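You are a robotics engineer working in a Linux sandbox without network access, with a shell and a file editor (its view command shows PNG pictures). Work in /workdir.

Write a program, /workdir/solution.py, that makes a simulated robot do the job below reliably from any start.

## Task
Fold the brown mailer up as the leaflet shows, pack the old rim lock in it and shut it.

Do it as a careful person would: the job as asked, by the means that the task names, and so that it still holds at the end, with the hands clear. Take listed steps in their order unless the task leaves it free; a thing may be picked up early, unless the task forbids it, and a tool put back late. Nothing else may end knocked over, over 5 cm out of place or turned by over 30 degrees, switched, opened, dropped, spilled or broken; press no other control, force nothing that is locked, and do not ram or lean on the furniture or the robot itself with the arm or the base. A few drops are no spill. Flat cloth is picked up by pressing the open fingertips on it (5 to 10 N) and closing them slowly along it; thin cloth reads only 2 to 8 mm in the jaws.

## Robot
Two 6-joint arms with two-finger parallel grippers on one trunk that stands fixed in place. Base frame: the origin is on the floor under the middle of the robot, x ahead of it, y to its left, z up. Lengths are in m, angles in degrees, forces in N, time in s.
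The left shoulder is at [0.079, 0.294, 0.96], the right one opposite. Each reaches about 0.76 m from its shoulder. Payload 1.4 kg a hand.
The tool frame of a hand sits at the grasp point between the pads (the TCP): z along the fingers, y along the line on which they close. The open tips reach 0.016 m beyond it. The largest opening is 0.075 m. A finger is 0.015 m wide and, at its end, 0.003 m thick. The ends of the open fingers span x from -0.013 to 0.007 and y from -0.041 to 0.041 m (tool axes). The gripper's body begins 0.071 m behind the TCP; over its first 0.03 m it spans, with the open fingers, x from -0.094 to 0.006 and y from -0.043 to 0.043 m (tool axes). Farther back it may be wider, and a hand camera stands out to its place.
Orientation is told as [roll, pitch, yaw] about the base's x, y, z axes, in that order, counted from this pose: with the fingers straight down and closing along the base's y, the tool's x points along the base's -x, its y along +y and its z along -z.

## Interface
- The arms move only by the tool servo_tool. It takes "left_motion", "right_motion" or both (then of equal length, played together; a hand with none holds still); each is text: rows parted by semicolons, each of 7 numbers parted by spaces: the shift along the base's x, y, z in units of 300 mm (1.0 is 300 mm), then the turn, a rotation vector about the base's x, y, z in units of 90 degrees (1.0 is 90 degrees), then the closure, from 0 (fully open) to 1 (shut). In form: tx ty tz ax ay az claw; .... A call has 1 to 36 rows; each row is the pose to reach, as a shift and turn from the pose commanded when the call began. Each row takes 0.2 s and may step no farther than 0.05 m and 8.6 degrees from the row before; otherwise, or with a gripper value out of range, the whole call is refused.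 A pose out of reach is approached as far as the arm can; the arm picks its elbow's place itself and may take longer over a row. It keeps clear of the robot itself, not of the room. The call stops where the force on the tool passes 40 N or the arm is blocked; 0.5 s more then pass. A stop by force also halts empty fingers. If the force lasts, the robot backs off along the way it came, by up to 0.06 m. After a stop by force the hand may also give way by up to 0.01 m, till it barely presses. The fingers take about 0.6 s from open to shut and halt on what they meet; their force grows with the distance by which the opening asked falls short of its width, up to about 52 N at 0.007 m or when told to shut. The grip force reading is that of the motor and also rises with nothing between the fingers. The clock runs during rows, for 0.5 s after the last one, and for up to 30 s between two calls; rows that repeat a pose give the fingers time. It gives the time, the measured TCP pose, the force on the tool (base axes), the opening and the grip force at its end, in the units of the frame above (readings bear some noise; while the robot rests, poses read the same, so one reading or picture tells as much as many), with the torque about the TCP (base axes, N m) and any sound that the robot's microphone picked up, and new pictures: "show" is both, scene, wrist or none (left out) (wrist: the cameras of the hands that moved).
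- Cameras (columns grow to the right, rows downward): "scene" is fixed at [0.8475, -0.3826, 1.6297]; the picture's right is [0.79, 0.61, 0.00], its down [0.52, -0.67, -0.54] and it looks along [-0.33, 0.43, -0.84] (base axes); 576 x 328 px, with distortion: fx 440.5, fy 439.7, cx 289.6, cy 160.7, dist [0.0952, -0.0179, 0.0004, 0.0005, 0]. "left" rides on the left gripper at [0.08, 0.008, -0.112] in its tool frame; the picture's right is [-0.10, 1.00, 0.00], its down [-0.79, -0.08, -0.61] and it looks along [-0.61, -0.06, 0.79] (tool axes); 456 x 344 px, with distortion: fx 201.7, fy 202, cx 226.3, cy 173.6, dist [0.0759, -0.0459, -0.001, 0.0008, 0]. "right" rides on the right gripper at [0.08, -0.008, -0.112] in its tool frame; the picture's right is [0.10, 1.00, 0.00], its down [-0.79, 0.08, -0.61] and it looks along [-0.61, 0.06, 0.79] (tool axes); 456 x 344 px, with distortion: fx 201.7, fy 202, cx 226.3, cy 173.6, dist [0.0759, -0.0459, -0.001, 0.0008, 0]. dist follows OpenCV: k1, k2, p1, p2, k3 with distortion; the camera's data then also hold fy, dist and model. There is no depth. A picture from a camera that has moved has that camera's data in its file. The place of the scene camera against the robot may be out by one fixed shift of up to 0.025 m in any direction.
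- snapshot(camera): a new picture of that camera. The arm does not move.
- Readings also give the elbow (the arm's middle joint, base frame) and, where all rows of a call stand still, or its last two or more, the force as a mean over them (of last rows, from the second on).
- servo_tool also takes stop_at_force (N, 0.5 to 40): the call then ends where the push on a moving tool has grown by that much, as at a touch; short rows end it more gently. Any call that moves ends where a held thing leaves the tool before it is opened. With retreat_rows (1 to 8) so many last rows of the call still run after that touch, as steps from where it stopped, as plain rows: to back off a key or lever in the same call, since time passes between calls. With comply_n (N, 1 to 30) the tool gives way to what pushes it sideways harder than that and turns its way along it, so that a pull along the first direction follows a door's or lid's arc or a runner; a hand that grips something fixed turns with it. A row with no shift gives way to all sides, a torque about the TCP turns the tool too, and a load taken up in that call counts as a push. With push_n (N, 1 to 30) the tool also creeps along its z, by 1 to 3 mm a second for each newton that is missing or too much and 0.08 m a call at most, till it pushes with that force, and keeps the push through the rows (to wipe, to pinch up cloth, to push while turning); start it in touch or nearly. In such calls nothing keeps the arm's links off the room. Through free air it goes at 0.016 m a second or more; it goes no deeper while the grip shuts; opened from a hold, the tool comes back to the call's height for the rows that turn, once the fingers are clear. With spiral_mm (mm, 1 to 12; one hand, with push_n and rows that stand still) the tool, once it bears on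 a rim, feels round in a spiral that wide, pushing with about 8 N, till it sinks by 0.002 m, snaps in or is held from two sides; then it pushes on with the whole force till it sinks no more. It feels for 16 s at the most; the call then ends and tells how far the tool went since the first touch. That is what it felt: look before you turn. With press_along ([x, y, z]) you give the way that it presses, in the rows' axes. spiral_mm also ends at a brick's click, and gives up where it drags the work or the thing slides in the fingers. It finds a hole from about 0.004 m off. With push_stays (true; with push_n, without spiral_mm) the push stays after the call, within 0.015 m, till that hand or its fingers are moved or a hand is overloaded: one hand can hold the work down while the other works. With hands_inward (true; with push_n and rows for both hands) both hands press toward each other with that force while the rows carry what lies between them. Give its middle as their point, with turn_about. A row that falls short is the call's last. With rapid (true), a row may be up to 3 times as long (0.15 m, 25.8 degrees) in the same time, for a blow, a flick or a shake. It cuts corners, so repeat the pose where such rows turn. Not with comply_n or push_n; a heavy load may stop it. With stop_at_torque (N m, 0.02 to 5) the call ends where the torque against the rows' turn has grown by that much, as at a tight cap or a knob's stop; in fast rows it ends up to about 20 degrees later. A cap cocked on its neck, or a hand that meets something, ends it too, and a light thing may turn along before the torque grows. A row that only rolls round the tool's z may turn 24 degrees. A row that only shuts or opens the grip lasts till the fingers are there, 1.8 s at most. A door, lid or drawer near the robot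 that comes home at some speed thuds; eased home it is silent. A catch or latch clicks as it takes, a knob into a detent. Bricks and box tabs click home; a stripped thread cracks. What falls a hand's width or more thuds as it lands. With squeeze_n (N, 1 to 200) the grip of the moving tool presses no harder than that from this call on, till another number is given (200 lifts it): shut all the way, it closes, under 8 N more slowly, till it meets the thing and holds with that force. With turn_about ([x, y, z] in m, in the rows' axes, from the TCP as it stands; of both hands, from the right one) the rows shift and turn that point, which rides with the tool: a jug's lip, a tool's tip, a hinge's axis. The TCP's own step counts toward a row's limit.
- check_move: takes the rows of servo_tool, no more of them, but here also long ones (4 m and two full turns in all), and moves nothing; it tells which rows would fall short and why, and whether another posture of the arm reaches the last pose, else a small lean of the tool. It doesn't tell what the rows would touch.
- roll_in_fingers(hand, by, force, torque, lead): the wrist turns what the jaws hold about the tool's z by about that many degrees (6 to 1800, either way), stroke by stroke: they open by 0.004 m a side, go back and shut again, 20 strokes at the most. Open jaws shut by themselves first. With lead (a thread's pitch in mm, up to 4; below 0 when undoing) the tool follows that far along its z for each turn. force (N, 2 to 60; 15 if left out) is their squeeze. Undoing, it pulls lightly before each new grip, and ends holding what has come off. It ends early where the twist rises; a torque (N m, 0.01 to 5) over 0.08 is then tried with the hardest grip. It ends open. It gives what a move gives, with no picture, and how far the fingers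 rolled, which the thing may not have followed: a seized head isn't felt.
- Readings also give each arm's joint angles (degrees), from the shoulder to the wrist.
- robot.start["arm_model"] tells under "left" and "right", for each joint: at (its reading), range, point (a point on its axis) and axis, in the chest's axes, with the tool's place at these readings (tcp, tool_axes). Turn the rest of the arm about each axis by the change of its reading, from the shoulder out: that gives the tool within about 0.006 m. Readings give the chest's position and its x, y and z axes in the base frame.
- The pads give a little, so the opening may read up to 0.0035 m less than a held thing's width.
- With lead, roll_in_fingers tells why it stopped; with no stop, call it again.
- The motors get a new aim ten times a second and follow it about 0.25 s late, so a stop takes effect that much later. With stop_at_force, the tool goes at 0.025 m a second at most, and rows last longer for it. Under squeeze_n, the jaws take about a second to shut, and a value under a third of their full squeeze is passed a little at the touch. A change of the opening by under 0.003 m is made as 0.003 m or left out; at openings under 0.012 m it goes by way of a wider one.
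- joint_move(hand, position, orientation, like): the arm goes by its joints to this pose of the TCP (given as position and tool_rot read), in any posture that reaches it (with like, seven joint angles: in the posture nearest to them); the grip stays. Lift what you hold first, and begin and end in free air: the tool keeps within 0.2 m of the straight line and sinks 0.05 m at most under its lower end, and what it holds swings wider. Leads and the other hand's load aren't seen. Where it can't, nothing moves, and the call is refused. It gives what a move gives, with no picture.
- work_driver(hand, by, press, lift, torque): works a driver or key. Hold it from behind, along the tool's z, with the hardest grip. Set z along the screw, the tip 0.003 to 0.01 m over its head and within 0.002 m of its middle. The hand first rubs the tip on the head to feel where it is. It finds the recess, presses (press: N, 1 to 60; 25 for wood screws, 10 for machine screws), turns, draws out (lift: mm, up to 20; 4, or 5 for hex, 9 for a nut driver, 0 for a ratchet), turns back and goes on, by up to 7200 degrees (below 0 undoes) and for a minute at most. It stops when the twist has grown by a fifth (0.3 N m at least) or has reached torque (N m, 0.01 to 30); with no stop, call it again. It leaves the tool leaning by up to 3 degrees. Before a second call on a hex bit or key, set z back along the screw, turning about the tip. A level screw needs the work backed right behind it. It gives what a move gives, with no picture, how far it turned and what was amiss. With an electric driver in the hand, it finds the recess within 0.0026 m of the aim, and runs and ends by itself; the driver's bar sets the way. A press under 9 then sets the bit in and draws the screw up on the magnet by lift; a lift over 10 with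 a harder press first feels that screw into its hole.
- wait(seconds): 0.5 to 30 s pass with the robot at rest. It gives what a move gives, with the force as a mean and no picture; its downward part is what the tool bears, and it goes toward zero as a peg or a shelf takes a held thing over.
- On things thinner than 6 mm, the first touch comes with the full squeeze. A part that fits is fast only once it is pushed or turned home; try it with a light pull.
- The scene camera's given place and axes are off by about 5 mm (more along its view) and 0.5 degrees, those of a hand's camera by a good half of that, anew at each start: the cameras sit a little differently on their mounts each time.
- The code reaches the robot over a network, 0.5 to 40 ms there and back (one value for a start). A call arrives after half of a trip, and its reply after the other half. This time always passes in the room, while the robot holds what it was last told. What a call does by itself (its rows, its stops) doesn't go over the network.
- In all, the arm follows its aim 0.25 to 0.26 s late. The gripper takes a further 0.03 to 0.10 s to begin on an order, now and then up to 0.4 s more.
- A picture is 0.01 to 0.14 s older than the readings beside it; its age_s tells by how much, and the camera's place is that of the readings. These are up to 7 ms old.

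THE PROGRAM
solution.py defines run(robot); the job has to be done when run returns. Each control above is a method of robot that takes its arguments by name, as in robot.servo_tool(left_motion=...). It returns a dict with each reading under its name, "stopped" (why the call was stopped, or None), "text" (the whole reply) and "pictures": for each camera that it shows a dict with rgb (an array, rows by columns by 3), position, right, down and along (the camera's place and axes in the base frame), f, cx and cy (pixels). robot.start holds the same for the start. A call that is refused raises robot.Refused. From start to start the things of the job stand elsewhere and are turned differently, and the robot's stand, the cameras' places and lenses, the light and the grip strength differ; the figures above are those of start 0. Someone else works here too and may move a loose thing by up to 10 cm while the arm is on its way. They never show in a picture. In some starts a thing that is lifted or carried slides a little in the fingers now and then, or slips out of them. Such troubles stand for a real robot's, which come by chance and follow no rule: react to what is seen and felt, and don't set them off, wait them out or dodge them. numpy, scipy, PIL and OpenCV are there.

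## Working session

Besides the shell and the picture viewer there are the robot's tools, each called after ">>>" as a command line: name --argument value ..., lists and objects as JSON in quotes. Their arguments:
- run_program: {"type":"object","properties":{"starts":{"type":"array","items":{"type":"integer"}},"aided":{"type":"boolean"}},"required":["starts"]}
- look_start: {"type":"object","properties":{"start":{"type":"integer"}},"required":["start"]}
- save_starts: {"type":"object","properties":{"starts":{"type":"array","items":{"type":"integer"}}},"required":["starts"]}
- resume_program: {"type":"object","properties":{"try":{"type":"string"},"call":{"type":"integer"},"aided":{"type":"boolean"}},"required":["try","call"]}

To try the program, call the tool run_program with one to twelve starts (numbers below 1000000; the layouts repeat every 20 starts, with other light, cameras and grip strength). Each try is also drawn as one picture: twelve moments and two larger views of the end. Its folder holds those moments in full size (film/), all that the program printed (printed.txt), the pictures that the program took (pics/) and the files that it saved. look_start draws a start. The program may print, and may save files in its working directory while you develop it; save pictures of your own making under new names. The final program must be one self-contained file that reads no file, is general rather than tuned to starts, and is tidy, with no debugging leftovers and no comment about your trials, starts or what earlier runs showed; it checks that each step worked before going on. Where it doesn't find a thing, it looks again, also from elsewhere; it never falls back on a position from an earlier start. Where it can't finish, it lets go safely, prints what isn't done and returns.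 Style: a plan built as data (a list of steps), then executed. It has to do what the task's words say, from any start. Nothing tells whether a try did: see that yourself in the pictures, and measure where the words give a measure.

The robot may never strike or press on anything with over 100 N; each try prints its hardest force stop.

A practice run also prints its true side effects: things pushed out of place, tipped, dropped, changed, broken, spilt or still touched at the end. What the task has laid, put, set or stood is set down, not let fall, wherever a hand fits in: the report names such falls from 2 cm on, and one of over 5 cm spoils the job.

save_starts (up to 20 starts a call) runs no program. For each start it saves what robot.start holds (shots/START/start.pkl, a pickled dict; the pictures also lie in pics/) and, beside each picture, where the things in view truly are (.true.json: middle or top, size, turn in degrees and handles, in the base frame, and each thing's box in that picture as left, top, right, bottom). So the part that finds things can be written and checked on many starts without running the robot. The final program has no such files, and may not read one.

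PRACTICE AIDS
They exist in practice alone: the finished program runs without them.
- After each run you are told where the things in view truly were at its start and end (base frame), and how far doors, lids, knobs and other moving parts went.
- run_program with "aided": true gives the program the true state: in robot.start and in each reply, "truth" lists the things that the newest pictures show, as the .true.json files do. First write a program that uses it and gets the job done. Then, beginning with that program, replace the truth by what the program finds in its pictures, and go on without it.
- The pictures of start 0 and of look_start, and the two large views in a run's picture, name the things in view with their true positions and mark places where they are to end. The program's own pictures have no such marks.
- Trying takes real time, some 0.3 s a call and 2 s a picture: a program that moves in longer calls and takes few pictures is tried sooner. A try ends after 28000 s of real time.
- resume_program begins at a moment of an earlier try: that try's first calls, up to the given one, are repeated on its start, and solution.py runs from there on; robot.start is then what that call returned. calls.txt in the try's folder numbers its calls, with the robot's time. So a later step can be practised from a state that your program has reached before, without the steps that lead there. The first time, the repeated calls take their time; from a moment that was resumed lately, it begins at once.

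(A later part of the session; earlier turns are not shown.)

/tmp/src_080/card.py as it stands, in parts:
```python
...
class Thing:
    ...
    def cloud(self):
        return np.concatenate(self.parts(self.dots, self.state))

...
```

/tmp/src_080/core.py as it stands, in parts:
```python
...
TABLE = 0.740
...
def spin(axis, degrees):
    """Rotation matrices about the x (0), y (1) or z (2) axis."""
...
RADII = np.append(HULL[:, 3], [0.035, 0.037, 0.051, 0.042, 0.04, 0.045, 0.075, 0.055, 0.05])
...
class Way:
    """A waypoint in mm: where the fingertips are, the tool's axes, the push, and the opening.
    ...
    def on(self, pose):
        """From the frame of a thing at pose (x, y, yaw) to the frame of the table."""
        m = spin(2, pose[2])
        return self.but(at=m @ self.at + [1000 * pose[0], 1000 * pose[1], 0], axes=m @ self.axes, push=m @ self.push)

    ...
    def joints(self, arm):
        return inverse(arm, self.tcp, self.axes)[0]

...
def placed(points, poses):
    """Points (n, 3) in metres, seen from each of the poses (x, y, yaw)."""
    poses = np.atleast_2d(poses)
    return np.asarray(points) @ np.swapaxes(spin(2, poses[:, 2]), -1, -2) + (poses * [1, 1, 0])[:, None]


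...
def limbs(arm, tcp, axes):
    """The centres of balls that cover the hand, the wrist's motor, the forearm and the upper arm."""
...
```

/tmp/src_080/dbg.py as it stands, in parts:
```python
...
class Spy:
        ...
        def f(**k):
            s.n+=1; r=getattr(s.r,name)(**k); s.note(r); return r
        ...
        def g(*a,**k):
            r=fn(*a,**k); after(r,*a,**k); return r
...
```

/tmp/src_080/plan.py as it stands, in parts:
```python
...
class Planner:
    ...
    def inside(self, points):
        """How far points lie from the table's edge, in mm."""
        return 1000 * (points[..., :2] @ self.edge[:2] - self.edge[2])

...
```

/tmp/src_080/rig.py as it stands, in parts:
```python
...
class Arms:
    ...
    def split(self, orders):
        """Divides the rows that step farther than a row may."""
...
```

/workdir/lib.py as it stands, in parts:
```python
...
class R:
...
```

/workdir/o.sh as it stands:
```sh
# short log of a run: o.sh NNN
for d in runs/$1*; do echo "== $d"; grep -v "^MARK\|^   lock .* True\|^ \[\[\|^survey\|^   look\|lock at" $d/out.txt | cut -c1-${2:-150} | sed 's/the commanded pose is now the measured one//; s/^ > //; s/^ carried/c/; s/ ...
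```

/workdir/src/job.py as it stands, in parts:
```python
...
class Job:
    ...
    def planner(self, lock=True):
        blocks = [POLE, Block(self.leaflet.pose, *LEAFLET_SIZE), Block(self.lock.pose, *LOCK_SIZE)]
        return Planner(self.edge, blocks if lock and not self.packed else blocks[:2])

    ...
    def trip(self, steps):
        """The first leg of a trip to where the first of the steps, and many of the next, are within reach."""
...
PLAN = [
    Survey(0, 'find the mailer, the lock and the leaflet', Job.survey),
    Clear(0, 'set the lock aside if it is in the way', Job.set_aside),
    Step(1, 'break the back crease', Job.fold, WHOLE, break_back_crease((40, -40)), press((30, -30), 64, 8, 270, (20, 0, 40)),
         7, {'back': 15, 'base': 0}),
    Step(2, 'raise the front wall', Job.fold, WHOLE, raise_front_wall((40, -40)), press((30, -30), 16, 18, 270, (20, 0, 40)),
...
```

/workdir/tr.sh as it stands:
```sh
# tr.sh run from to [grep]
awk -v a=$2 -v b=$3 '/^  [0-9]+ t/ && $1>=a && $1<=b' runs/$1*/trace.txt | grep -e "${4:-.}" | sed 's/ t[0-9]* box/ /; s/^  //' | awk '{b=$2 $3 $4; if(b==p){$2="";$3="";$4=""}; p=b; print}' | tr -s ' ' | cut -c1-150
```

>>> run_program --starts '[23,32,21,27]' --aided true

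```text
start 23: the program ran to its end; ended at 1098 s after 725 calls; force stops 0; side effects: none; picture: runs/080_start23/film.png
truly, at the start (base frame, m): brown mailer middle [0.392, -0.008, 0.741], turned -16.0 degrees; old rim lock middle [0.588, -0.172, 0.75], turned 35.0 degrees; brown mailer inside top [0.393, -0.004, 0.743], turned -16.0 degrees; brown mailer left wall top middle [0.258, 0.03, 0.741], turned to -0.0 degrees (shut 90.0, open 0.0); brown mailer left outer wall middle [0.284, 0.023, 0.741], turned to -0.0 degrees (shut 90.0, open 0.0); brown mailer left inner wall middle [0.232, 0.037, 0.741], turned to 0.0 degrees (shut 90.0, open 0.0); brown mailer left back ear middle [0.31, 0.09, 0.741], turned to 0.0 degrees (shut 90.0, open 0.0); brown mailer left front ear middle [0.271, -0.048, 0.741], turned to -0.0 degrees (shut 90.0, open 0.0); brown mailer left lid wing middle [0.341, 0.159, 0.741], turned to 0.0 degrees (shut 90.0, open 0.0); brown mailer back wall middle [0.412, 0.063, 0.741], turned to -0.0 degrees (shut 90.0, open 0.0); brown mailer front wall middle [0.373, -0.078, 0.741], turned to 0.0 degrees (shut 90.0, open 0.0); brown mailer lid middle [0.432, 0.132, 0.741], turned to -0.0 degrees (shut 90.0, open 0.0); brown mailer tuck flap middle [0.45, 0.198, 0.741], turned to -0.0 degrees (shut 90.0, open 0.0); brown mailer right back ear middle [0.514, 0.033, 0.741], turned to 0.0 degrees (shut 90.0, open 0.0); brown mailer right outer wall middle [0.501, -0.038, 0.741], turned to -0.0 degrees (shut 90.0, open 0.0); brown mailer right lid wing middle [0.522, 0.108, 0.741], turned to 0.0 degrees (shut 90.0, open 0.0)
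truly, at the end (base frame, m): brown mailer left wall top middle [0.412, 0.121, 0.789], turned to 94.0 degrees (shut 90.0, open 0.0); brown mailer front wall middle [0.32, 0.086, 0.765], turned to 89.1 degrees (shut 90.0, open 0.0); brown mailer left lid wing middle [0.407, 0.114, 0.77], turned to 92.1 degrees (shut 90.0, open 0.0); brown mailer left outer wall middle [0.414, 0.124, 0.766], turned to 89.4 degrees (shut 90.0, open 0.0); brown mailer left inner wall middle [0.41, 0.118, 0.766], turned to 85.1 degrees (shut 90.0, open 0.0); brown mailer lid middle [0.36, 0.054, 0.787], turned to 91.4 degrees (shut 90.0, open 0.0); brown mailer right wall top middle [0.306, -0.012, 0.79], turned to 86.3 degrees (shut 90.0, open 0.0); brown mailer right outer wall middle [0.304, -0.015, 0.766], turned to 89.4 degrees (shut 90.0, open 0.0); brown mailer right inner wall middle [0.309, -0.009, 0.767], turned to 92.9 degrees (shut 90.0, open 0.0); brown mailer back wall middle [0.398, 0.024, 0.766], turned to 91.4 degrees (shut 90.0, open 0.0); mailer leaflet middle [0.633, 0.319, 0.873], turned -43.0 degrees
truly, parts that move: brown mailer left wall top turns from 90 (shut) to 0 (open) degrees: -0 at the start, -1.1 to 98.4 on the way, 94 at the end; brown mailer left outer wall turns from 90 (shut) to 0 (open) degrees: -0 at the start, -0 to 90.3 on the way, 89.4 at the end; brown mailer left inner wall turns from 90 (shut) to 0 (open) degrees: 0 at the start, -1.2 to 111.6 on the way, 85.1 at the end; brown mailer left back ear turns from 90 (shut) to 0 (open) degrees: 0 at the start, -50.8 to 150.7 on the way, 89.4 at the end; brown mailer left front ear turns from 90 (shut) to 0 (open) degrees: -0 at the start, -0 to 149.2 on the way, 89.4 at the end; brown mailer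 left lid wing turns from 90 (shut) to 0 (open) degrees: 0 at the start, -1.5 to 156.9 on the way, 92.1 at the end; brown mailer back wall turns from 90 (shut) to 0 (open) degrees: -0 at the start, -0 to 152.3 on the way, 91.4 at the end; brown mailer front wall turns from 90 (shut) to 0 (open) degrees: 0 at the start, 0 to 115.1 on the way, 89.1 at the end
pack the lock: the lock is not in sight

start 32: the program ran to its end; ended at 631 s after 403 calls; force stops 0; side effects: none; picture: runs/080_start32/film.png
truly, at the start (base frame, m): brown mailer middle [0.264, 0.129, 0.741], turned -11.0 degrees; old rim lock middle [0.513, -0.032, 0.75], turned -102.0 degrees; brown mailer inside top [0.264, 0.133, 0.743], turned -11.0 degrees; brown mailer lid middle [0.29, 0.272, 0.741], turned to -0.0 degrees (shut 90.0, open 0.0); brown mailer back wall middle [0.277, 0.202, 0.741], turned to -0.0 degrees (shut 90.0, open 0.0); brown mailer right lid wing middle [0.383, 0.256, 0.741], turned to 0.0 degrees (shut 90.0, open 0.0); brown mailer right back ear middle [0.381, 0.181, 0.741], turned to 0.0 degrees (shut 90.0, open 0.0); brown mailer tuck flap middle [0.303, 0.339, 0.741], turned to -0.0 degrees (shut 90.0, open 0.0); brown mailer right outer wall middle [0.374, 0.109, 0.741], turned to -0.0 degrees (shut 90.0, open 0.0); brown mailer left lid wing middle [0.198, 0.291, 0.741], turned to 0.0 degrees (shut 90.0, open 0.0); mailer leaflet middle [0.506, 0.391, 0.873], turned -33.0 degrees; brown mailer right wall top middle [0.401, 0.104, 0.741], turned to 0.0 degrees (shut 90.0, open 0.0); brown mailer left back ear middle [0.173, 0.22, 0.741], turned to 0.0 degrees (shut 90.0, open 0.0); brown mailer right inner wall middle [0.427, 0.099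, 0.741], turned to 0.0 degrees (shut 90.0, open 0.0); brown mailer front wall middle [0.25, 0.057, 0.741], turned to 0.0 degrees (shut 90.0, open 0.0); brown mailer left outer wall middle [0.153, 0.15, 0.741], turned to -0.0 degrees (shut 90.0, open 0.0)
truly, at the end (base frame, m): brown mailer middle [0.466, -0.126, 0.775], turned -58.0 degrees; old rim lock middle [0.643, -0.049, 0.75], turned -143.0 degrees; brown mailer inside top [0.463, -0.128, 0.773], turned -58.0 degrees; brown mailer left back ear middle [0.35, -0.074, 0.773], turned to -1.3 degrees (shut 90.0, open 0.0); brown mailer left inner wall middle [0.378, 0.014, 0.79], turned to 0.0 degrees (shut 90.0, open 0.0); brown mailer left wall top middle [0.392, -0.008, 0.787], turned to 0.0 degrees (shut 90.0, open 0.0); brown mailer left outer wall middle [0.406, -0.032, 0.785], turned to 0.4 degrees (shut 90.0, open 0.0); brown mailer back wall middle [0.405, -0.164, 0.763], turned to 20.8 degrees (shut 90.0, open 0.0); brown mailer left lid wing middle [0.297, -0.118, 0.744], turned to -0.1 degrees (shut 90.0, open 0.0); brown mailer lid middle [0.348, -0.197, 0.735], turned to -1.9 degrees (shut 90.0, open 0.0); brown mailer left front ear middle [0.466, 0.0, 0.774], turned to 0.0 degrees (shut 90.0, open 0.0); brown mailer tuck flap middle [0.293, -0.229, 0.71], turned to -1.4 degrees (shut 90.0, open 0.0); brown mailer right back ear middle [0.463, -0.252, 0.754], turned to -1.3 degrees (shut 90.0, open 0.0); brown mailer right lid wing middle [0.397, -0.276, 0.726], turned to -0.3 degrees (shut 90.0, open 0.0); brown mailer front wall middle [0.523, -0.089, 0.763], turned to 40.2 degrees (shut 90.0, open 0.0); brown mailer right outer wall middle [0.526, -0.221, 0.765], turned to 0.5 degrees (shut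 90.0, open 0.0)
truly, parts that move: brown mailer lid turns from 90 (shut) to 0 (open) degrees: -0 at the start, -8.2 to 9 on the way, -1.9 at the end; brown mailer back wall turns from 90 (shut) to 0 (open) degrees: -0 at the start, -0 to 138.9 on the way, 20.8 at the end; brown mailer right lid wing turns from 90 (shut) to 0 (open) degrees: 0 at the start, -0.3 to 0.1 on the way, -0.3 at the end; brown mailer right back ear turns from 90 (shut) to 0 (open) degrees: 0 at the start, -9.2 to 0.1 on the way, -1.3 at the end; brown mailer tuck flap turns from 90 (shut) to 0 (open) degrees: -0 at the start, -7.2 to 2 on the way, -1.4 at the end; brown mailer right outer wall turns from 90 (shut) to 0 (open) degrees: -0 at the start, -0 to 2.5 on the way, 0.5 at the end; brown mailer left lid wing turns from 90 (shut) to 0 (open) degrees: 0 at the start, -0.1 to 0.1 on the way, -0.1 at the end; brown mailer right wall top turns from 90 (shut) to 0 (open) degrees: 0 at the start, 0 to 0.1 on the way, 0.1 at the end
break the back crease: the lock may be in the way
fold the left back ear in: the fingers missed the card
fold the left back ear in: the fingers missed the card
fold the left back ear in: the mailer has moved
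fold the left back ear in: the fingers missed the card
fold the left back ear in: the fingers missed the card

start 21: the program ran to its end; ended at 379 s after 262 calls; force stops 0; side effects: none; picture: runs/080_start21/film.png
truly, at the start (base frame, m): brown mailer middle [0.336, 0.317, 0.741], turned -9.0 degrees; old rim lock middle [0.599, 0.351, 0.75], turned -3.0 degrees; brown mailer inside top [0.336, 0.321, 0.743], turned -9.0 degrees; brown mailer left back ear middle [0.242, 0.405, 0.741], turned to 0.0 degrees (shut 90.0, open 0.0); brown mailer left lid wing middle [0.265, 0.476, 0.741], turned to 0.0 degrees (shut 90.0, open 0.0); brown mailer back wall middle [0.347, 0.39, 0.741], turned to -0.0 degrees (shut 90.0, open 0.0); brown mailer left outer wall middle [0.225, 0.334, 0.741], turned to -0.0 degrees (shut 90.0, open 0.0); brown mailer left wall top middle [0.198, 0.338, 0.741], turned to -0.0 degrees (shut 90.0, open 0.0); brown mailer lid middle [0.358, 0.461, 0.741], turned to -0.0 degrees (shut 90.0, open 0.0); brown mailer left inner wall middle [0.171, 0.342, 0.741], turned to 0.0 degrees (shut 90.0, open 0.0); brown mailer left front ear middle [0.22, 0.262, 0.741], turned to -0.0 degrees (shut 90.0, open 0.0); brown mailer tuck flap middle [0.368, 0.529, 0.741], turned to -0.0 degrees (shut 90.0, open 0.0); brown mailer front wall middle [0.325, 0.245, 0.741], turned to 0.0 degrees (shut 90.0, open 0.0); brown mailer right lid wing middle [0.451, 0.448, 0.741], turned to 0.0 degrees (shut 90.0, open 0.0); brown mailer right back ear middle [0.451, 0.373, 0.741], turned to 0.0 degrees (shut 90.0, open 0.0); mailer leaflet middle [0.368, 0.658, 0.873], turned -4.0 degrees
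truly, at the end (base frame, m): brown mailer middle [0.363, 0.002, 0.073], turned -9.0 degrees; old rim lock middle [0.39, 0.335, 0.75], turned -70.0 degrees; brown mailer inside top [0.363, -0.002, 0.074], turned -9.0 degrees
truly, parts that move: brown mailer left back ear turns from 90 (shut) to 0 (open) degrees: 0 at the start, -71.8 to 0 on the way, -40.1 at the end; brown mailer left lid wing turns from 90 (shut) to 0 (open) degrees: 0 at the start, 0 to 0 on the way, 0 at the end; brown mailer back wall turns from 90 (shut) to 0 (open) degrees: -0 at the start, -0 to 158.6 on the way, 85.5 at the end; brown mailer left outer wall turns from 90 (shut) to 0 (open) degrees: -0 at the start, -0 to 2 on the way, 0.2 at the end; brown mailer left wall top turns from 90 (shut) to 0 (open) degrees: -0 at the start, -1.1 to -0 on the way, -0.4 at the end; brown mailer lid turns from 90 (shut) to 0 (open) degrees: -0 at the start, -38.4 to 3.7 on the way, -37.9 at the end; brown mailer left inner wall turns from 90 (shut) to 0 (open) degrees: 0 at the start, -1.1 to 0 on the way, -0.5 at the end; brown mailer left front ear turns from 90 (shut) to 0 (open) degrees: -0 at the start, -0 to -0 on the way, 0 at the end
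raise the front wall: stopped in row 1 (right hand): the arm was blocked (hand on something outside); the commanded pose is now the measured one
fold the left back ear in: the mailer has moved
fold the left back ear in: the lock may be in the way
set the lock aside if it is in the way: the fingers missed the lock
fold the left back ear in: no place to work within reach
fold the left back ear in: no place to work within reach
fold the left back ear in: no place to work within reach

start 27: the program ran to its end; ended at 1050 s after 678 calls; force stops 0; side effects: none; picture: runs/080_start27/film.png
truly, at the start (base frame, m): brown mailer middle [0.365, 0.064, 0.741], turned -69.0 degrees; old rim lock middle [0.539, -0.121, 0.75], turned -48.0 degrees; brown mailer inside top [0.369, 0.066, 0.743], turned -69.0 degrees; brown mailer left outer wall middle [0.324, 0.169, 0.741], turned to -0.0 degrees (shut 90.0, open 0.0); brown mailer left front ear middle [0.259, 0.137, 0.741], turned to -0.0 degrees (shut 90.0, open 0.0); brown mailer left wall top middle [0.314, 0.195, 0.741], turned to -0.0 degrees (shut 90.0, open 0.0); brown mailer left inner wall middle [0.305, 0.219, 0.741], turned to 0.0 degrees (shut 90.0, open 0.0); brown mailer front wall middle [0.297, 0.038, 0.741], turned to 0.0 degrees (shut 90.0, open 0.0); brown mailer left back ear middle [0.394, 0.189, 0.741], turned to 0.0 degrees (shut 90.0, open 0.0); brown mailer back wall middle [0.434, 0.091, 0.741], turned to -0.0 degrees (shut 90.0, open 0.0); brown mailer left lid wing middle [0.467, 0.205, 0.741], turned to 0.0 degrees (shut 90.0, open 0.0); brown mailer right front ear middle [0.336, -0.061, 0.741], turned to -0.0 degrees (shut 90.0, open 0.0); brown mailer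 lid middle [0.501, 0.117, 0.741], turned to -0.0 degrees (shut 90.0, open 0.0); brown mailer right outer wall middle [0.406, -0.041, 0.741], turned to -0.0 degrees (shut 90.0, open 0.0); brown mailer right back ear middle [0.471, -0.008, 0.741], turned to 0.0 degrees (shut 90.0, open 0.0); brown mailer right wall top middle [0.416, -0.066, 0.741], turned to 0.0 degrees (shut 90.0, open 0.0)
truly, at the end (base frame, m): brown mailer inside top [0.366, 0.214, 0.743], turned -129.0 degrees; mailer leaflet middle [0.475, 0.395, 0.873], turned -30.0 degrees; brown mailer left wall top middle [0.416, 0.283, 0.789], turned to 93.3 degrees (shut 90.0, open 0.0); brown mailer lid middle [0.363, 0.216, 0.787], turned to 91.2 degrees (shut 90.0, open 0.0); brown mailer front wall middle [0.324, 0.248, 0.765], turned to 88.9 degrees (shut 90.0, open 0.0); brown mailer left lid wing middle [0.411, 0.277, 0.77], turned to 88.6 degrees (shut 90.0, open 0.0); brown mailer left outer wall middle [0.418, 0.285, 0.766], turned to 89.4 degrees (shut 90.0, open 0.0); brown mailer right wall top middle [0.31, 0.15, 0.79], turned to 87.5 degrees (shut 90.0, open 0.0); brown mailer right outer wall middle [0.308, 0.147, 0.766], turned to 89.4 degrees (shut 90.0, open 0.0); brown mailer right inner wall middle [0.312, 0.153, 0.766], turned to 91.6 degrees (shut 90.0, open 0.0); brown mailer back wall middle [0.401, 0.186, 0.766], turned to 91.6 degrees (shut 90.0, open 0.0)
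truly, parts that move: brown mailer left outer wall turns from 90 (shut) to 0 (open) degrees: -0 at the start, -0 to 90.4 on the way, 89.4 at the end; brown mailer left front ear turns from 90 (shut) to 0 (open) degrees: -0 at the start, -70.8 to 149.8 on the way, 89.4 at the end; brown mailer left wall top turns from 90 (shut) to 0 (open) degrees: -0 at the start, -0 to 98.3 on the way, 93.3 at the end; brown mailer left inner wall turns from 90 (shut) to 0 (open) degrees: 0 at the start, 0 to 111.6 on the way, 85.9 at the end; brown mailer front wall turns from 90 (shut) to 0 (open) degrees: 0 at the start, 0 to 115.2 on the way, 88.9 at the end; brown mailer left back ear turns from 90 (shut) to 0 (open) degrees: 0 at the start, -68.3 to 145.8 on the way, 89.4 at the end; brown mailer back wall turns from 90 (shut) to 0 (open) degrees: -0 at the start, -0 to 157.6 on the way, 91.6 at the end; brown mailer left lid wing turns from 90 (shut) to 0 (open) degrees: 0 at the start, -1.4 to 139 on the way, 88.6 at the end
```

```bash
cd /workdir; bash o.sh 080
```

```text
== runs/080_start21
lock 3 False cov0.00 (-599 -351 3); c left(0 0 3) 4 to(335 220 -8) miss(2 -8 0); crease: right m25 0/3; front wall: right m25 0/3; 80 stopped in row 1 (right hand): the arm was blocked (hand on something outside);  the comman; TROUBLE 80 stopped in row 1 (right hand): the arm was blocked (hand on something outside);  ; front wall: right m25 0/3; back wall: left m21 6/8; TROUBLE 189 the mailer has moved; 192 thud; TROUBLE 200 the lock may be in the way; TROUBLE 212 the fingers missed the lock; TROUBLE 244 no place to work within reach; TROUBLE 252 no place to work within reach; TROUBLE 260 no place to work within reach; END t379 real472 ['left back ear in', 'fold the right back ear in'];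 
== runs/080_start23
c left(-120 0 3)+right(120 0 3) 2 to(382 -10 -38) miss(1 1 -4); c left(0 160 3)+right(120 0 3) 2 to(381 -15 -23) miss(2 9 1); c left(-120 0 3)+right(120 0 3) 4 to(352 -40 -36) miss(12 7 1); c left(0 0 3) 4 to(314 -83 -34) miss(1 3 -2); crease: right m21 3/3; front wall: right m21 3/3; back wall: left m14 12/2; back wall: left m17 12/2; 294 right : row 4 (row 4: the arm would meet the robot's body;  short by 0.021 m and 0.0 degree (8 -10 0 121 60 45 14) (44 16 0 132 34 78 -100); 295 right : row 1 (row 1: the arm would meet the robot's body;  short by 0.021 m and 0.0 degree (8 -10 0 121 60 45 14) (44 16 0 132 34 78 -100); c right(-25 -54 15) 13 to(439 17 -93) miss(-20 -7 -2); left back ear: left m25 3/4; left front ear: left m25 6/19; right back ear: right m24 5/0; c left(25 -54 15) 4 to(451 58 -81) miss(-1 -2 0); right front ear: right m25 0/0; right wall: right m25 0/10; 448 click; left wall: left m18 4/13; 481 click; pack the lock: right m25 5/4; lock 516 False cov0.96 (-6 2 0); lock 516 False cov0.96 (-6 2 0); lock 519 False cov0.80 (-6 2 0); lock 519 False cov0.80 (-6 2 0); lock 522 False cov0.82 (-6 2 0); lock 522 False cov0.82 (-6 2 0); lock 525 False cov0.87 (-6 2 0); lock 525 False cov0.87 (-6 2 0); lock 528 False cov0.86 (-6 2 0); lock 528 False cov0.86 (-6 2 0); lock 531 False cov0.87 (-6 2 0); lock 531 False cov0.87 (-6 2 0); TROUBLE 531 the lock is not in sight; lock 539 False cov0.94 (-6 2 0); lock 539 False cov0.94 (-6 2 0); lock 542 False cov0.91 (-6 2 0); lock 542 False cov0.91 (-6 2 0); lock 545 False cov0.91 (-6 2 0); lock 545 False cov0.91 (-6 2 0); lock 548 False cov0.90 (-6 2 0); lock 548 False cov0.90 (-6 2 0); lock 551 False cov0.90 (-6 2 0); lock 551 False cov0.90 (-6 2 0); lock 554 False cov0.90 (-6 2 0); right wing: right m25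 3/1; c left(25 -50 31) 7 to(347 54 -123) miss(1 6 0); left wing: left m25 3/9; left wing: left m25 3/9; tuck flap: right m19 5/0; shut the lid: right m19 7/None; END t1098 real1514 []; 
== runs/080_start27
c left(-120 0 3)+right(120 0 3) 4 to(319 47 -57) miss(-1 -12 3); c left(-120 0 3)+right(120 0 3) 4 to(320 -53 -48) miss(-3 -17 3); c left(0 160 3)+right(120 0 3) 2 to(294 -67 -30) miss(-6 7 2); crease: right m24 3/3; front wall: right m21 3/3; back wall: left m19 0/2; c left(45 -54 15) 10 to(337 -4 -112) miss(-1 -1 0); left back ear: left m25 3/4; left front ear: left m18 7/4; 310 left : row 4 (row 4: the arm would meet the other arm;  short by 0.019 m and 0.0 degrees) (59 60 0 48 62 88 -6) (28 -30 0 120 65 76 32); c left(25 -54 15) 7 to(360 -83 -66) miss(-1 -1 0); right front ear: right m25 0/0; right back ear: right m25 3/0; right wall: right m25 1/10; 388 click; c left(25 -54 15) 7 to(417 -6 -97) miss(-7 2 -1); left wall: left m25 4/13; 441 click; c left(25 -54 15) 8 to(309 75 -112) miss(-8 7 -1); pack the lock: right m25 1/0; lock 495 False cov1.00 (-3 -2 1); left wing: left m18 5/9; c left(-25 -50 31) 8 to(362 200 -128) miss(1 3 -1); right wing: right m25 0/9; right wing: right m25 0/9; tuck flap: right m25 7/0; shut the lid: right m25 7/None; END t1050 real1448 []; 
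== runs/080_start32
c left(0 160 3)+right(120 0 3) 1 to(251 130 -24) miss(16 -6 -3); c left(0 160 3)+right(120 0 3) 1 to(255 125 -40) miss(18 -9 -5); c left(0 160 3)+right(120 0 3) 7 to(287 18 -43) miss(14 -12 -3); TROUBLE 114 the lock may be in the way; c left(0 160 3)+right(120 0 3) 8 to(364 -81 -29) miss(11 -8 -1); c left(0 0 3) 1 to(368 -111 -29) miss(10 -1 -1); crease: right m17 23/3; front wall: right m17 23/3; back wall: left m12 18/2; TROUBLE 329 the fingers missed the card; TROUBLE 347 the fingers missed the card; TROUBLE 362 the mailer has moved; TROUBLE 380 the fingers missed the card; TROUBLE 398 the fingers missed the card; END t631 real809 ['left back ear in', 'fold the right back ear in']; 
```

```bash
cd /workdir && grep -n "look\|MARK" runs/080_start21/out.txt | head -20; bash tr.sh 080_start21 68 84; echo; bash tr.sh 080_start21 140 196
```

```text
1:MARK 0 t0 stage 0
4:   look 8 err(-6 1 1) cov1.00 
5:   look 13 err(-6 2 1) cov1.00 
6:   look 19 err(-5 3 1) cov1.00 
8:MARK 24 t47 stage 1
12:MARK 66 t115 stage 2
16:MARK 90 t148 stage 2
18:MARK 132 t195 stage 3
20:   look 142 err(-2 1 0) cov1.00 fr 60/42
21:MARK 181 t271 stage 4
23:   look 189 err(-109 -10 3) cov0.97 fr 60/50 ba 100/86 li -18/-38 tilt 0/44
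26:MARK 194 t294 stage 4
27:   look 197 err(-127 96 10) cov0.81 tilt 0/150
30:MARK 202 t305 stage 0
36:MARK 217 t321 stage 0
43:MARK 238 t342 stage 4
44:   look 241 err(-121 95 11) cov0.79 tilt 0/150
47:MARK 246 t354 stage 4
48:   look 249 err(-166 88 12) cov0.83 tilt 0/150
51:MARK 254 t366 stage 4
71 (338 211 -8) |l(25 19 14) e(-2 0 -1) w0 
72 |l(24 21 2) e(-3 2 -1) w0
73 |r(36 -110 50) e(-1 -2 0) w0
77 |r(34 -109 -18) e(-2 -2 0) w0
78 (338 212 -8) |r(36 -84 -2) e(-1 -12 -15) w0 |l(25 19 3) e(-3 1 0) w0 fr=16
79 |r(36 -84 1) e(0 -11 -13) w0 fr=19
80 (339 213 -7) |r(33 -91 -3) e(-1 -17 -16) w0 fr=8
82 (339 214 -7) |l(24 15 6) e(0 0 0) w0 
83 |l(24 15 6) e(0 0 0) w0
84 |l(20 25 94) e(0 -1 0) w0 tilt=2

143 (336 225 -2) |l(36 265 21) e(9 4 8) w0 
144 |l(26 113 152) e(-2 42 118) w0 |r(-31 -25 1) e(-1 -2 -2) w0 ba=66 li=4
145 |l(24 58 41) e(-3 -13 6) w0 |r(-31 -24 1) e(-1 -1 -2) w0 ba=84 li=1
146 |l(25 60 39) e(-3 -10 5) w0 ba=81
147 |l(26 61 39) e(-2 -9 5) w0
148 |l(28 65 37) e(0 -6 3) w0
149 |l(27 67 36) e(0 -4 2) w0 ba=79
150 |l(27 56 37) e(-1 1 -3) w0 |r(-31 -24 1) e(-1 -1 -2) w0 ba=85
151 |l(27 56 37) e(-1 1 -2) w0
152 |l(27 45 35) e(-1 5 -3) w0 |r(-31 -24 1) e(-1 -1 -2) w0 ba=104
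153 |l(27 44 35) e(-1 4 -3) w0
154 |l(26 44 35) e(-1 3 -3) w0 ba=106
155 |l(27 43 35) e(-1 3 -3) w0
156 |l(26 42 35) e(-1 2 -3) w0
157 |l(26 31 29) e(-1 2 -3) w0 |r(-31 -24 1) e(-1 -1 -2) w0 ba=130
158 |l(26 30 29) e(-1 2 -4) w0
159 |l(26 30 29) e(-1 2 -3) w0
160 |l(26 30 29) e(-1 2 -3) w0
161 |l(26 30 29) e(-1 1 -3) w0 ba=132
162 |l(26 28 27) e(-1 8 3) w0 |r(-31 -24 1) e(-1 -1 -2) w0 ba=136 li=-3 lbe=-3 rbe=-2
163 |l(26 27 26) e(-1 7 2) w0 lbe=-5 rbe=-5
164 |l(26 26 26) e(-1 6 2) w0 ba=138 li=-7 lbe=-7 rbe=-7
165 |l(26 26 25) e(-2 6 1) w0
166 |l(26 25 25) e(-1 5 1) w0 li=-9 lbe=-10 rbe=-10
167 |l(26 25 23) e(-2 10 9) w0 |r(-31 -24 1) e(-1 -1 -2) w0 ba=142 li=-13 lbe=-15 rbe=-15
168 |l(26 24 22) e(-2 9 8) w0 li=-15 lbe=-19 rbe=-19
169 |l(26 22 21) e(-2 7 7) w0 ba=146 li=-19 lbe=-26 rbe=-26
170 |l(26 22 20) e(-2 6 6) w0 li=-21 lbe=-30 rbe=-30
171 |l(26 21 20) e(-2 6 5) w0 ba=149 lbe=-35 rbe=-35
172 (336 224 -2) |l(26 20 16) e(-2 4 1) w0 ba=158 li=-38 lbe=-70 rbe=-70
173 |l(26 20 15) e(-2 4 1) w0 lbe=-72 rbe=-72
174 |l(26 138 209) e(-1 1 -1) w0 |r(-31 -24 1) e(-1 -2 -2) w0 ba=94 li=-19 lbe=-40 rbe=-40
175 |l(-78 94 248) e(-2 2 0) w74
176 |r(-30 -22 6) e(1 2 5) w0
177 (336 223 -2) |r(-31 -21 92) e(0 -1 -1) w0 fr=50
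178 |r(-38 -115 223) e(2 1 0) w75
185 |r(-56 -168 271) e(1 0 -1) w75
186 (359 129 -2) |l(-3 40 88) e(-1 -2 -2) w74 ba=86 li=-38 ro=-0 tilt=44
190 |l(-3 38 87) e(-1 -1 -1) w74
191 (359 130 -2) |l(-3 37 87) e(-1 -1 -1) w74 
192 (347 115 9) |l(14 52 179) e(0 0 1) w74 tilt=116
193 (363 2 -9) |l(-191 165 260) e(-1 2 0) w74 tilt=150
194 |r(-142 -56 292) e(0 0 1) w75
```

```bash
cd /workdir && grep -n "look\|MARK" runs/080_start32/out.txt | head -20; bash tr.sh 080_start32 270 322
```

```text
1:MARK 0 t0 stage 0
4:   look 8 err(-14 -2 1) cov1.00 
5:   look 13 err(-13 -5 2) cov1.00 
6:   look 18 err(-12 -3 2) cov1.00 
7:   look 24 err(-13 -1 2) cov1.00 
9:MARK 24 t50 stage 1
11:   look 32 err(-16 -1 2) cov1.00 
12:   look 38 err(-14 0 2) cov1.00 
13:   look 55 err(-11 -4 2) cov1.00 
16:   look 62 err(-12 -4 2) cov1.00 
17:   look 68 err(-13 -2 3) cov1.00 
18:   look 86 err(-9 -7 1) cov1.00 
21:   look 93 err(-11 -8 2) cov1.00 
22:   look 99 err(-13 -7 2) cov1.00 
23:   look 111 err(-8 -5 2) cov1.00 
27:MARK 116 t220 stage 0
35:MARK 139 t242 stage 1
36:   look 142 err(-9 -6 2) cov1.00 
38:   look 149 err(-11 -7 1) cov1.00 
39:   look 155 err(-11 -8 2) cov1.00 
270 (379 -101 -36) |r(22 -18 14) e(-2 -2 -1) w0 
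271 |r(22 -20 2) e(-2 -4 -1) w0
272 |l(-24 277 105) e(22 12 -5) w0
277 |l(-43 258 10) e(1 -1 -3) w0
278 |l(-39 109 155) e(-2 41 120) w0 |r(22 -20 2) e(-2 -4 -1) w0 ba=65 li=4 tu=2
279 |l(-37 50 41) e(0 -18 7) w0 |r(22 -19 2) e(-2 -3 -1) w0 ba=79 li=2
280 |l(-39 53 41) e(-2 -16 6) w0
281 |l(-38 60 39) e(-1 -9 4) w0 ba=77
282 (380 -101 -36) |l(-38 64 37) e(-1 -4 3) w0 
283 |l(-35 67 36) e(2 0 2) w0 ba=75
284 |l(-37 48 37) e(0 -4 -3) w0 |r(21 -20 3) e(-2 -3 0) w0 ba=81 li=4
285 |l(-37 48 37) e(0 -4 -2) w0
286 |l(-37 49 37) e(0 -3 -2) w0
287 |l(-39 49 37) e(-2 -3 -3) w0
288 |l(-40 50 38) e(-3 -2 -1) w0
289 |l(-39 45 34) e(-2 7 -4) w0 |r(21 -20 3) e(-2 -3 0) w0 ba=84
290 |l(-39 44 34) e(-2 6 -5) w0
291 |l(-39 43 34) e(-2 6 -4) w0 li=1
292 |l(-39 42 34) e(-2 5 -4) w0 ba=86
293 |l(-38 41 34) e(-2 3 -4) w0 ba=89
294 |l(-38 36 30) e(-2 10 -3) w0 |r(21 -20 3) e(-2 -3 0) w0 ba=98
295 |l(-38 31 29) e(-2 5 -3) w0 ba=106
296 |l(-38 30 29) e(-2 4 -3) w0 ba=110
297 |l(-38 27 29) e(-1 2 -3) w0 ba=115
298 |l(-38 27 29) e(-2 1 -4) w0
299 (380 -101 -35) |l(-38 21 23) e(-2 3 -1) w0 |r(20 -20 3) e(-2 -3 0) w0 ba=133 lo=0 ro=0
300 |l(-37 20 23) e(-2 2 -1) w0
301 |l(-38 20 23) e(-2 2 -1) w0
302 |l(-37 20 23) e(-2 2 -1) w0 li=-1
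303 |l(-38 20 21) e(-2 7 7) w0 |r(20 -20 3) e(-2 -3 0) w0 ba=136 lbe=-2 rbe=-2
304 |l(-38 19 21) e(-2 6 6) w0 li=-3
305 |l(-38 18 21) e(-2 5 6) w0 lbe=-4 rbe=-4
306 |l(-38 18 20) e(-2 5 5) w0
307 |l(-38 18 19) e(-2 5 5) w0 ba=138 li=-7 lbe=-8 rbe=-8
308 |l(-38 17 19) e(-2 4 5) w0
309 |l(-38 17 19) e(-2 4 5) w0
310 |l(-38 133 208) e(-1 -2 -2) w0 |r(20 -20 3) e(-2 -3 0) w0 ba=82 li=-1 rbe=-1
311 |l(-85 88 245) e(-2 2 -2) w75 lbe=-1
312 (379 -100 -36) |r(21 -20 6) e(-1 1 3) w0 fr=47
313 |r(24 -16 95) e(-1 1 2) w0
314 |r(-43 -104 235) e(-1 -1 0) w75
321 |r(-50 -173 272) e(-2 1 0) w75
322 (501 -28 -57) |l(-19 -207 77) e(-7 -4 -13) w75 ba=118 li=9 tilt=66
```

```bash
cd /workdir && cat lib.py | head -40; ls runs/080_start21 runs/080_start21/looks | tr '\n' ' '; sed -n 181,188p runs/080_start21/calls.txt | cut -c1-220
```

```text
import util,time,pickle,sys
from util import truth,start,save,grid
for f in ('core','rig','card','eye','plan','moves','job'): exec(compile(open('/workdir/src/%s.py'%f).read(),'/workdir/src/%s.py'%f,'exec'))
class R:
    def __init__(s,st): s.start=st
def draw(view,things=(),edge=None,cols=((0,255,0),(0,255,255),(255,0,255))):
    im=view.picture['rgb'].copy(); im[view.hidden>0]=im[view.hidden>0]*[.6,.6,.6]+[0,0,50]
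    for t,c in zip(things,cols):
        for f in t.shown():
            p=view.project(f)
            if np.isfinite(p).all(): cv2.polylines(im,[(16*p.clip(-9999,9999)).astype(np.int32)],True,c,1,cv2.LINE_AA,4)
    if edge is not None:
        P=np.array([[*(edge[:2]*edge[2]+t*np.array([-edge[1],edge[0]])),TABLE] for t in np.arange(-.8,.8,.02)])
        for p in view.project(P):
            if np.isfinite(p).all() and abs(p).max()<999: cv2.circle(im,tuple(p.round().astype(int).tolist()),1,(255,0,0),-1)
    return im
runs/080_start21: calls.txt film film.png log.pkl looks m0.pkl m132.pkl m181.pkl m194.pkl m202.pkl m217.pkl m238.pkl m24.pkl m246.pkl m254.pkl m66.pkl m90.pkl out.txt pics printed.txt solution.py trace.txt  runs/080_start21/looks: 0003L.jpg 0008.jpg 0013.jpg 0019.jpg 0024.jpg 0024L.jpg 0027L.jpg 0032.jpg 0042.jpg 0046.jpg 0052.jpg 0066.jpg 0070.jpg 0076.jpg 0093.jpg 0097.jpg 0103.jpg 0132.jpg 0136.jpg 0142.jpg 0181.jpg 0184L.jpg 0189.jpg 0197.jpg 0200L.jpg 0205L.jpg 0210L.jpg 0220L.jpg 0225L.jpg 0237L.jpg 0241.jpg 0244L.jpg 0249.jpg 0252L.jpg 0257.jpg 0260L.jpg 181 270.9 s snapshot
182 273.4 s snapshot
183 273.4 s snapshot
184 273.5 s snapshot
185 279.8 s servo_tool
186 282.9 s servo_tool
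187 282.9 s snapshot
188 282.9 s snapshot
```

```bash
cd /workdir && cat >> lib.py <<'EOF'
def revive(run,n):
    import glob
    d=pickle.load(open(glob.glob('/workdir/runs/%s*/m%d.pkl'%(run,n))[0],'rb')); J=Job(R(d['start']))
    J.arms.__dict__.update(d['arms']); J.arms.aim={h:Way(**a) for h,a in d['aim'].items()}; J.eyes.__dict__.update(d['eyes']); J.edge=d['edge']; J.packed=d['packed']; J.crowded=d.get('crowded'); J.surveyed=True
    for t,st in zip((J.mailer,J.lock,J.leaflet),d['things']): t.state=st
    return J,d
np.set_printoptions(precision=1,suppress=True,linewidth=160)
EOF
cat > /tmp/a.py <<'EOF'
from lib import *
for run,n in (('080_start21',181),('080_start32',317)):
    J,d=revive(run,n)
    print({k:round(J.mailer[k]) for k in J.mailer.slot if abs(J.mailer[k])>1}, J.mailer.pose*[1000,1000,1])
    steps=[s for s in PLAN if s.stage>=4]
    o,route,end=J.trip(steps); arm=list(o)[0]; w=o[arm].ways[0].on(J.mailer.pose)
    ways,least=J.route(arm,w); print(arm,least,o[arm].ways[0].at, J.arms.aim[arm].joints(arm), w.joints(arm))
    P=J.mailer.pose; M=spin(2,-P[2]); tree=cKDTree(J.mailer.cloud())
    for x in [J.arms.aim[arm]]+ways:
        L=limbs(arm,x.tcp,x.axes); g=1000*(tree.query(L)[0]-RADII); k=g.argmin()
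        print((M@(x.at-[*P[:2]*1000,0])).round(), k, g[k].round(), (1000*M@(L[k]-[*P[:2],TABLE])).round())
EOF
grep MARK runs/080_start32/out.txt | tail -7 | head -3; python /tmp/a.py; sed -n '/^  18[5-6] /p' runs/080_start21/trace.txt
```

```text
MARK 219 t347 stage 2
MARK 265 t402 stage 3
MARK 317 t479 stage 4
{'front': 48, 'back': 96, 'lid': -23, 'left back ear': -40, 'right back ear': -39} [336.2 226.3  -2. ]
  185 t280 box(336 223 -2) |r(-56 -168 271) e(1 0 -1) w75 
  186 t283 box(359 129 -2) |l(-3 40 88) e(-1 -2 -2) w74 ba=86 li=-38 ro=-0 tilt=44Traceback (most recent call last):
  File "/tmp/a.py", line 6, in <module>
    o,route,end=J.trip(steps); arm=list(o)[0]; w=o[arm].ways[0].on(J.mailer.pose)
                ~~~~~~^^^^^^^
  File "/workdir/src/job.py", line 317, in trip
    self.spot_lock([self.eyes.view(camera) for camera in CAMERAS], self.lock.pose, (0.12, 0.12, 85))
                    ~~~~~~~~~~~~~~^^^^^^^^
  File "/workdir/src/eye.py", line 218, in view
    picture = self.arms.robot.snapshot(camera=camera)['pictures'][camera]
              ^^^^^^^^^^^^^^^^^^^^^^^^
AttributeError: 'R' object has no attribute 'snapshot'
```

```bash
cd /workdir && python -c "
import cv2,numpy as np
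cv2.imwrite('/tmp/v.png',np.vstack([cv2.imread('runs/080_start21/looks/%s.jpg'%n) for n in ('0181','0189')]))"
```

```text
(no output)
```

View /tmp/v.png

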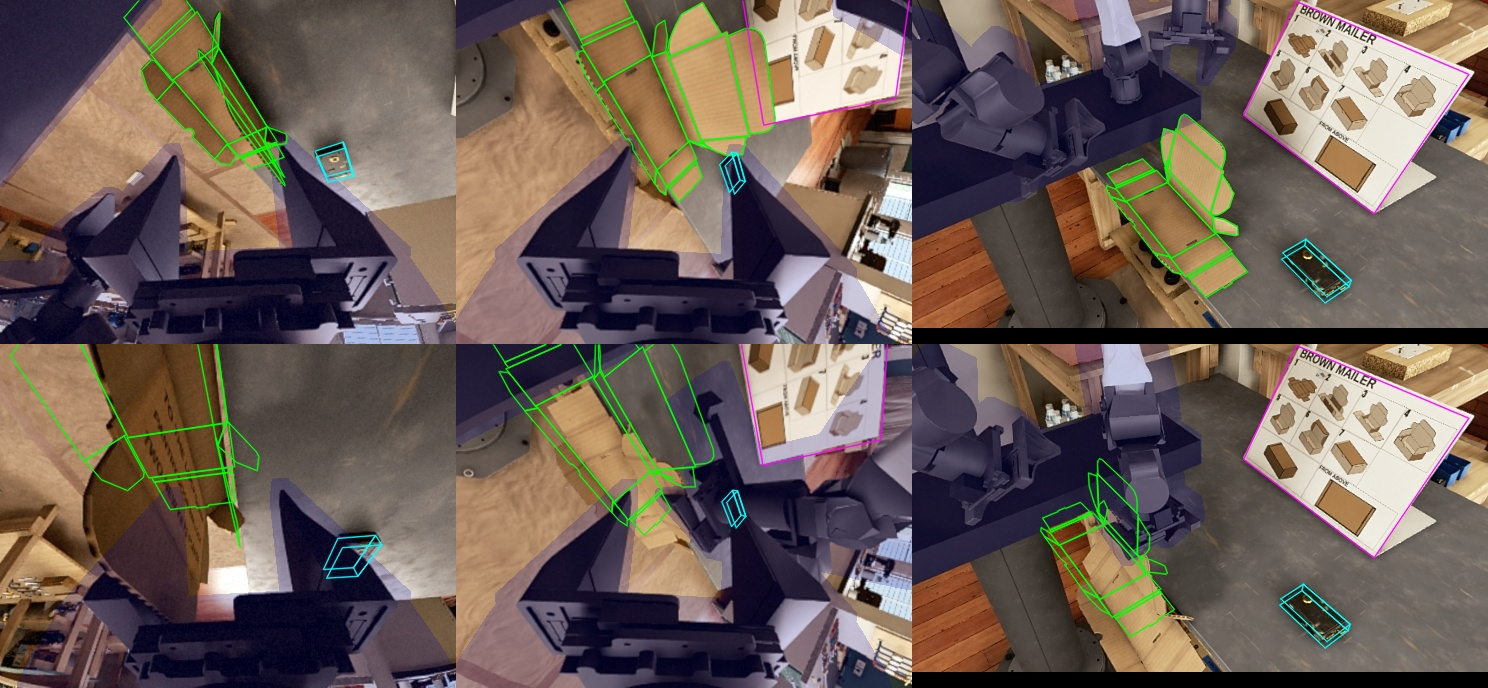

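```bash
cd /workdir && sed -i 's/J,d=revive(run,n)/J,d=revive(run,n); J.spot_lock=lambda *a:0; J.eyes.view=lambda c:0/' /tmp/a.py && python /tmp/a.py
```

```text
{'front': 48, 'back': 96, 'lid': -23, 'left back ear': -40, 'right back ear': -39} [336.2 226.3  -2. ]
left 30.0 [ 25.  -54.5  90. ] [-10.  -12.3 109.5  77.6  75.9 -39.4] [ 22.6  18.5 113.8  38.3  93.5  20.3]
[-76.  90. 247.] 0 72.0 [-77.  92. 258.]
[-64.  84. 237.] 0 58.0 [-65.  86. 247.]
[-52.  77. 226.] 0 46.0 [-52.  78. 236.]
[-40.  68. 214.] 0 38.0 [-41.  69. 225.]
[-29.  58. 202.] 0 31.0 [-30.  59. 212.]
[-19.  47. 189.] 0 32.0 [-19.  48. 200.]
[ -9.  35. 176.] 1 40.0 [ -2.  36. 218.]
[ -1.  21. 163.] 1 46.0 [  6.  22. 205.]
[  7.   7. 149.] 9 57.0 [ 12.  51. 241.]
[ 13.  -7. 135.] 9 55.0 [ 16.  35. 228.]
[ 18. -23. 120.] 9 60.0 [ 19.  19. 213.]
[ 22. -38. 105.] 9 71.0 [ 20.   2. 199.]
[ 25. -54.  90.] 0 62.0 [ 24. -54. 100.]
{'front': 47, 'back': 82, 'left back ear': -2, 'right back ear': -2} [375.4 -96.5 -33.7]
left -59.400894652515376 [-25.  -54.5  90. ] [ 40.2  34.   54.4  81.8  78.6 -18.8] [57.7 60.8 42.8 67.3 94.  23.7]
[-75.  86. 247.] 0 68.0 [-76.  88. 257.]
[-68.  61. 237.] 0 58.0 [-69.  63. 247.]
[-66.  47. 237.] 0 63.0 [-68.  48. 248.]
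[-66.  42. 245.] 0 72.0 [-68.  42. 255.]
[-68.  43. 256.] 0 82.0 [-70.  43. 266.]
[-69.  47. 268.] 0 91.0 [-72.  47. 278.]
[-69.  53. 276.] 0 98.0 [-72.  52. 287.]
[-67.  56. 280.] 0 100.0 [-70.  55. 290.]
[-60.  54. 275.] 0 95.0 [-63.  54. 285.]
[-49.  45. 259.] 0 82.0 [-52.  45. 269.]
[-36.  25. 226.] 0 67.0 [-38.  25. 237.]
[-24.  -8. 172.] 1 71.0 [-22.  -7. 215.]
[-25. -55.  90.] 0 62.0 [-26. -55. 100.]
```

```bash
cd /workdir && bash tr.sh 080_start21 52 62;  bash tr.sh 080_start21 103 128 | cut -c1-90; echo; bash tr.sh 080_start32 232 262 "fr=" | cut -c1-90; cat > /tmp/a.py <<'EOF'
from lib import *
J,d=revive('080_start21',66); P=J.mailer.pose
print(J.edge, J.planner().inside(placed([(.04,v/1000,0) for v in (0,-50,-70,-90)],P)))
ims=[]
for n,c in ((75,'right'),(76,'scene')):
    pass
import glob; print([f.split('/')[-1] for f in sorted(glob.glob('runs/080_start21/pics/*png'))][36:48])
EOF
python /tmp/a.py
```

```text
53 (337 212 -8) |r(36 -108 -18) e(-2 1 0) w0 
54 (339 222 -8) |r(37 -63 79) e(0 -10 -5) w0 |l(25 56 4) e(-3 0 1) w0 fr=9 ba=36 tilt=37
55 |r(37 -62 80) e(0 -8 -4) w0
56 |r(37 -60 81) e(0 -7 -3) w0 fr=12
57 |r(37 -60 81) e(0 -7 -3) w0
58 |r(37 -60 81) e(0 -7 -3) w0
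59 (338 214 -8) |r(37 -112 49) e(0 -1 -1) w0 |l(25 64 3) e(-2 0 0) w0 fr=1 ba=15 tilt=15
60 |r(-24 -108 190) e(0 1 0) w75 lo=2 ro=2
61 |l(25 64 4) e(0 0 1) w0
62 (338 212 -8) |l(27 64 93) e(0 -2 0) w0 tilt=2
104 (339 214 -7) |r(37 -107 -18) e(-1 0 0) w0 
105 |r(39 -78 4) e(2 -7 -10) w0 |l(25 19 2) e(-3 0 -1) w0 fr=28
106 |r(39 -75 8) e(2 -4 -6) w0 fr=33
107 |r(39 -74 11) e(2 -3 -3) w0 fr=36
108 |r(39 -69 16) e(1 2 3) w0 fr=45
109 |r(39 -69 17) e(1 2 3) w0
110 (339 215 -7) |r(38 -67 29) e(1 4 0) w0 |l(25 18 3) e(-3 0 0) w0 fr=53 tilt=2
111 |r(38 -67 29) e(1 4 0) w0
112 (339 214 -7) |r(38 -66 29) e(0 4 0) w0 
113 |r(37 -68 31) e(0 3 2) w0
114 |r(37 -68 31) e(0 3 2) w0
115 |r(36 -66 30) e(-1 -7 -6) w0 |l(25 18 3) e(-3 -1 0) w0 fr=57
116 |r(36 -66 30) e(-1 -6 -6) w0 tilt=0
117 |r(36 -64 31) e(-1 -5 -5) w0 fr=61
118 |r(36 -62 33) e(-1 -3 -3) w0 fr=65
119 |r(36 -61 34) e(-1 -2 -2) w0 fr=68
120 |r(35 -49 36) e(-2 -3 -3) w0 |l(24 19 2) e(-3 0 -1) w0 fr=90
121 |r(36 -49 36) e(-2 -2 -3) w0
122 |r(37 -46 38) e(-1 1 -1) w0 fr=95
123 |r(36 -35 35) e(-1 -1 -1) w0 |l(24 19 2) e(-3 0 -1) w0 fr=113
124 |r(36 -35 35) e(-1 -1 -1) w0
125 |r(38 -98 70) e(0 -2 0) w0 |l(25 20 2) e(-3 1 -1) w0 fr=64
126 |r(-27 -103 194) e(1 1 1) w75
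127 |l(26 18 5) e(1 -2 2) w0
128 (339 216 -7) |l(27 15 94) e(-1 -2 1) w0 tilt=14

232 (378 -107 -32) |r(-56 -86 16) e(-10 -7 2) w0 |l(21 12 2) e(-3 0 -1) w0 fr=12 tilt=6
242 (379 -105 -33) |r(-54 -78 34) e(-9 -8 -3) w0 |l(21 11 3) e(-2 1 0) w0 fr=30 tilt=8
243 |r(-43 -66 38) e(1 5 1) w0 fr=57 tilt=4
244 |r(-41 -64 37) e(4 6 1) w0 fr=60
247 |r(-39 -58 33) e(7 -1 -5) w0 |l(20 12 -1) e(-3 1 -4) w0 fr=71 tilt=0
249 |r(-39 -56 35) e(6 1 -4) w0 fr=74
252 (379 -102 -35) |r(-42 -52 32) e(1 -4 -4) w0 |l(22 12 -1) e(-3 3 -4) w0 fr=83
256 (380 -101 -36) |r(-42 -51 34) e(0 0 -3) w0 fr=87
258 |r(-37 -114 70) e(-2 -1 0) w0 |l(21 13 -1) e(-4 5 -4) w0 fr=49
[0.  1.  0.2] [[ 39.8  -9.7 -29.6 -49.4]]
['080_left.png', '081_right.png', '082_scene.png', '087_left.png', '088_right.png', '089_scene.png', '106_left.png', '107_right.png', '108_scene.png', '110_left.png', '111_right.png', '112_scene.png']
```

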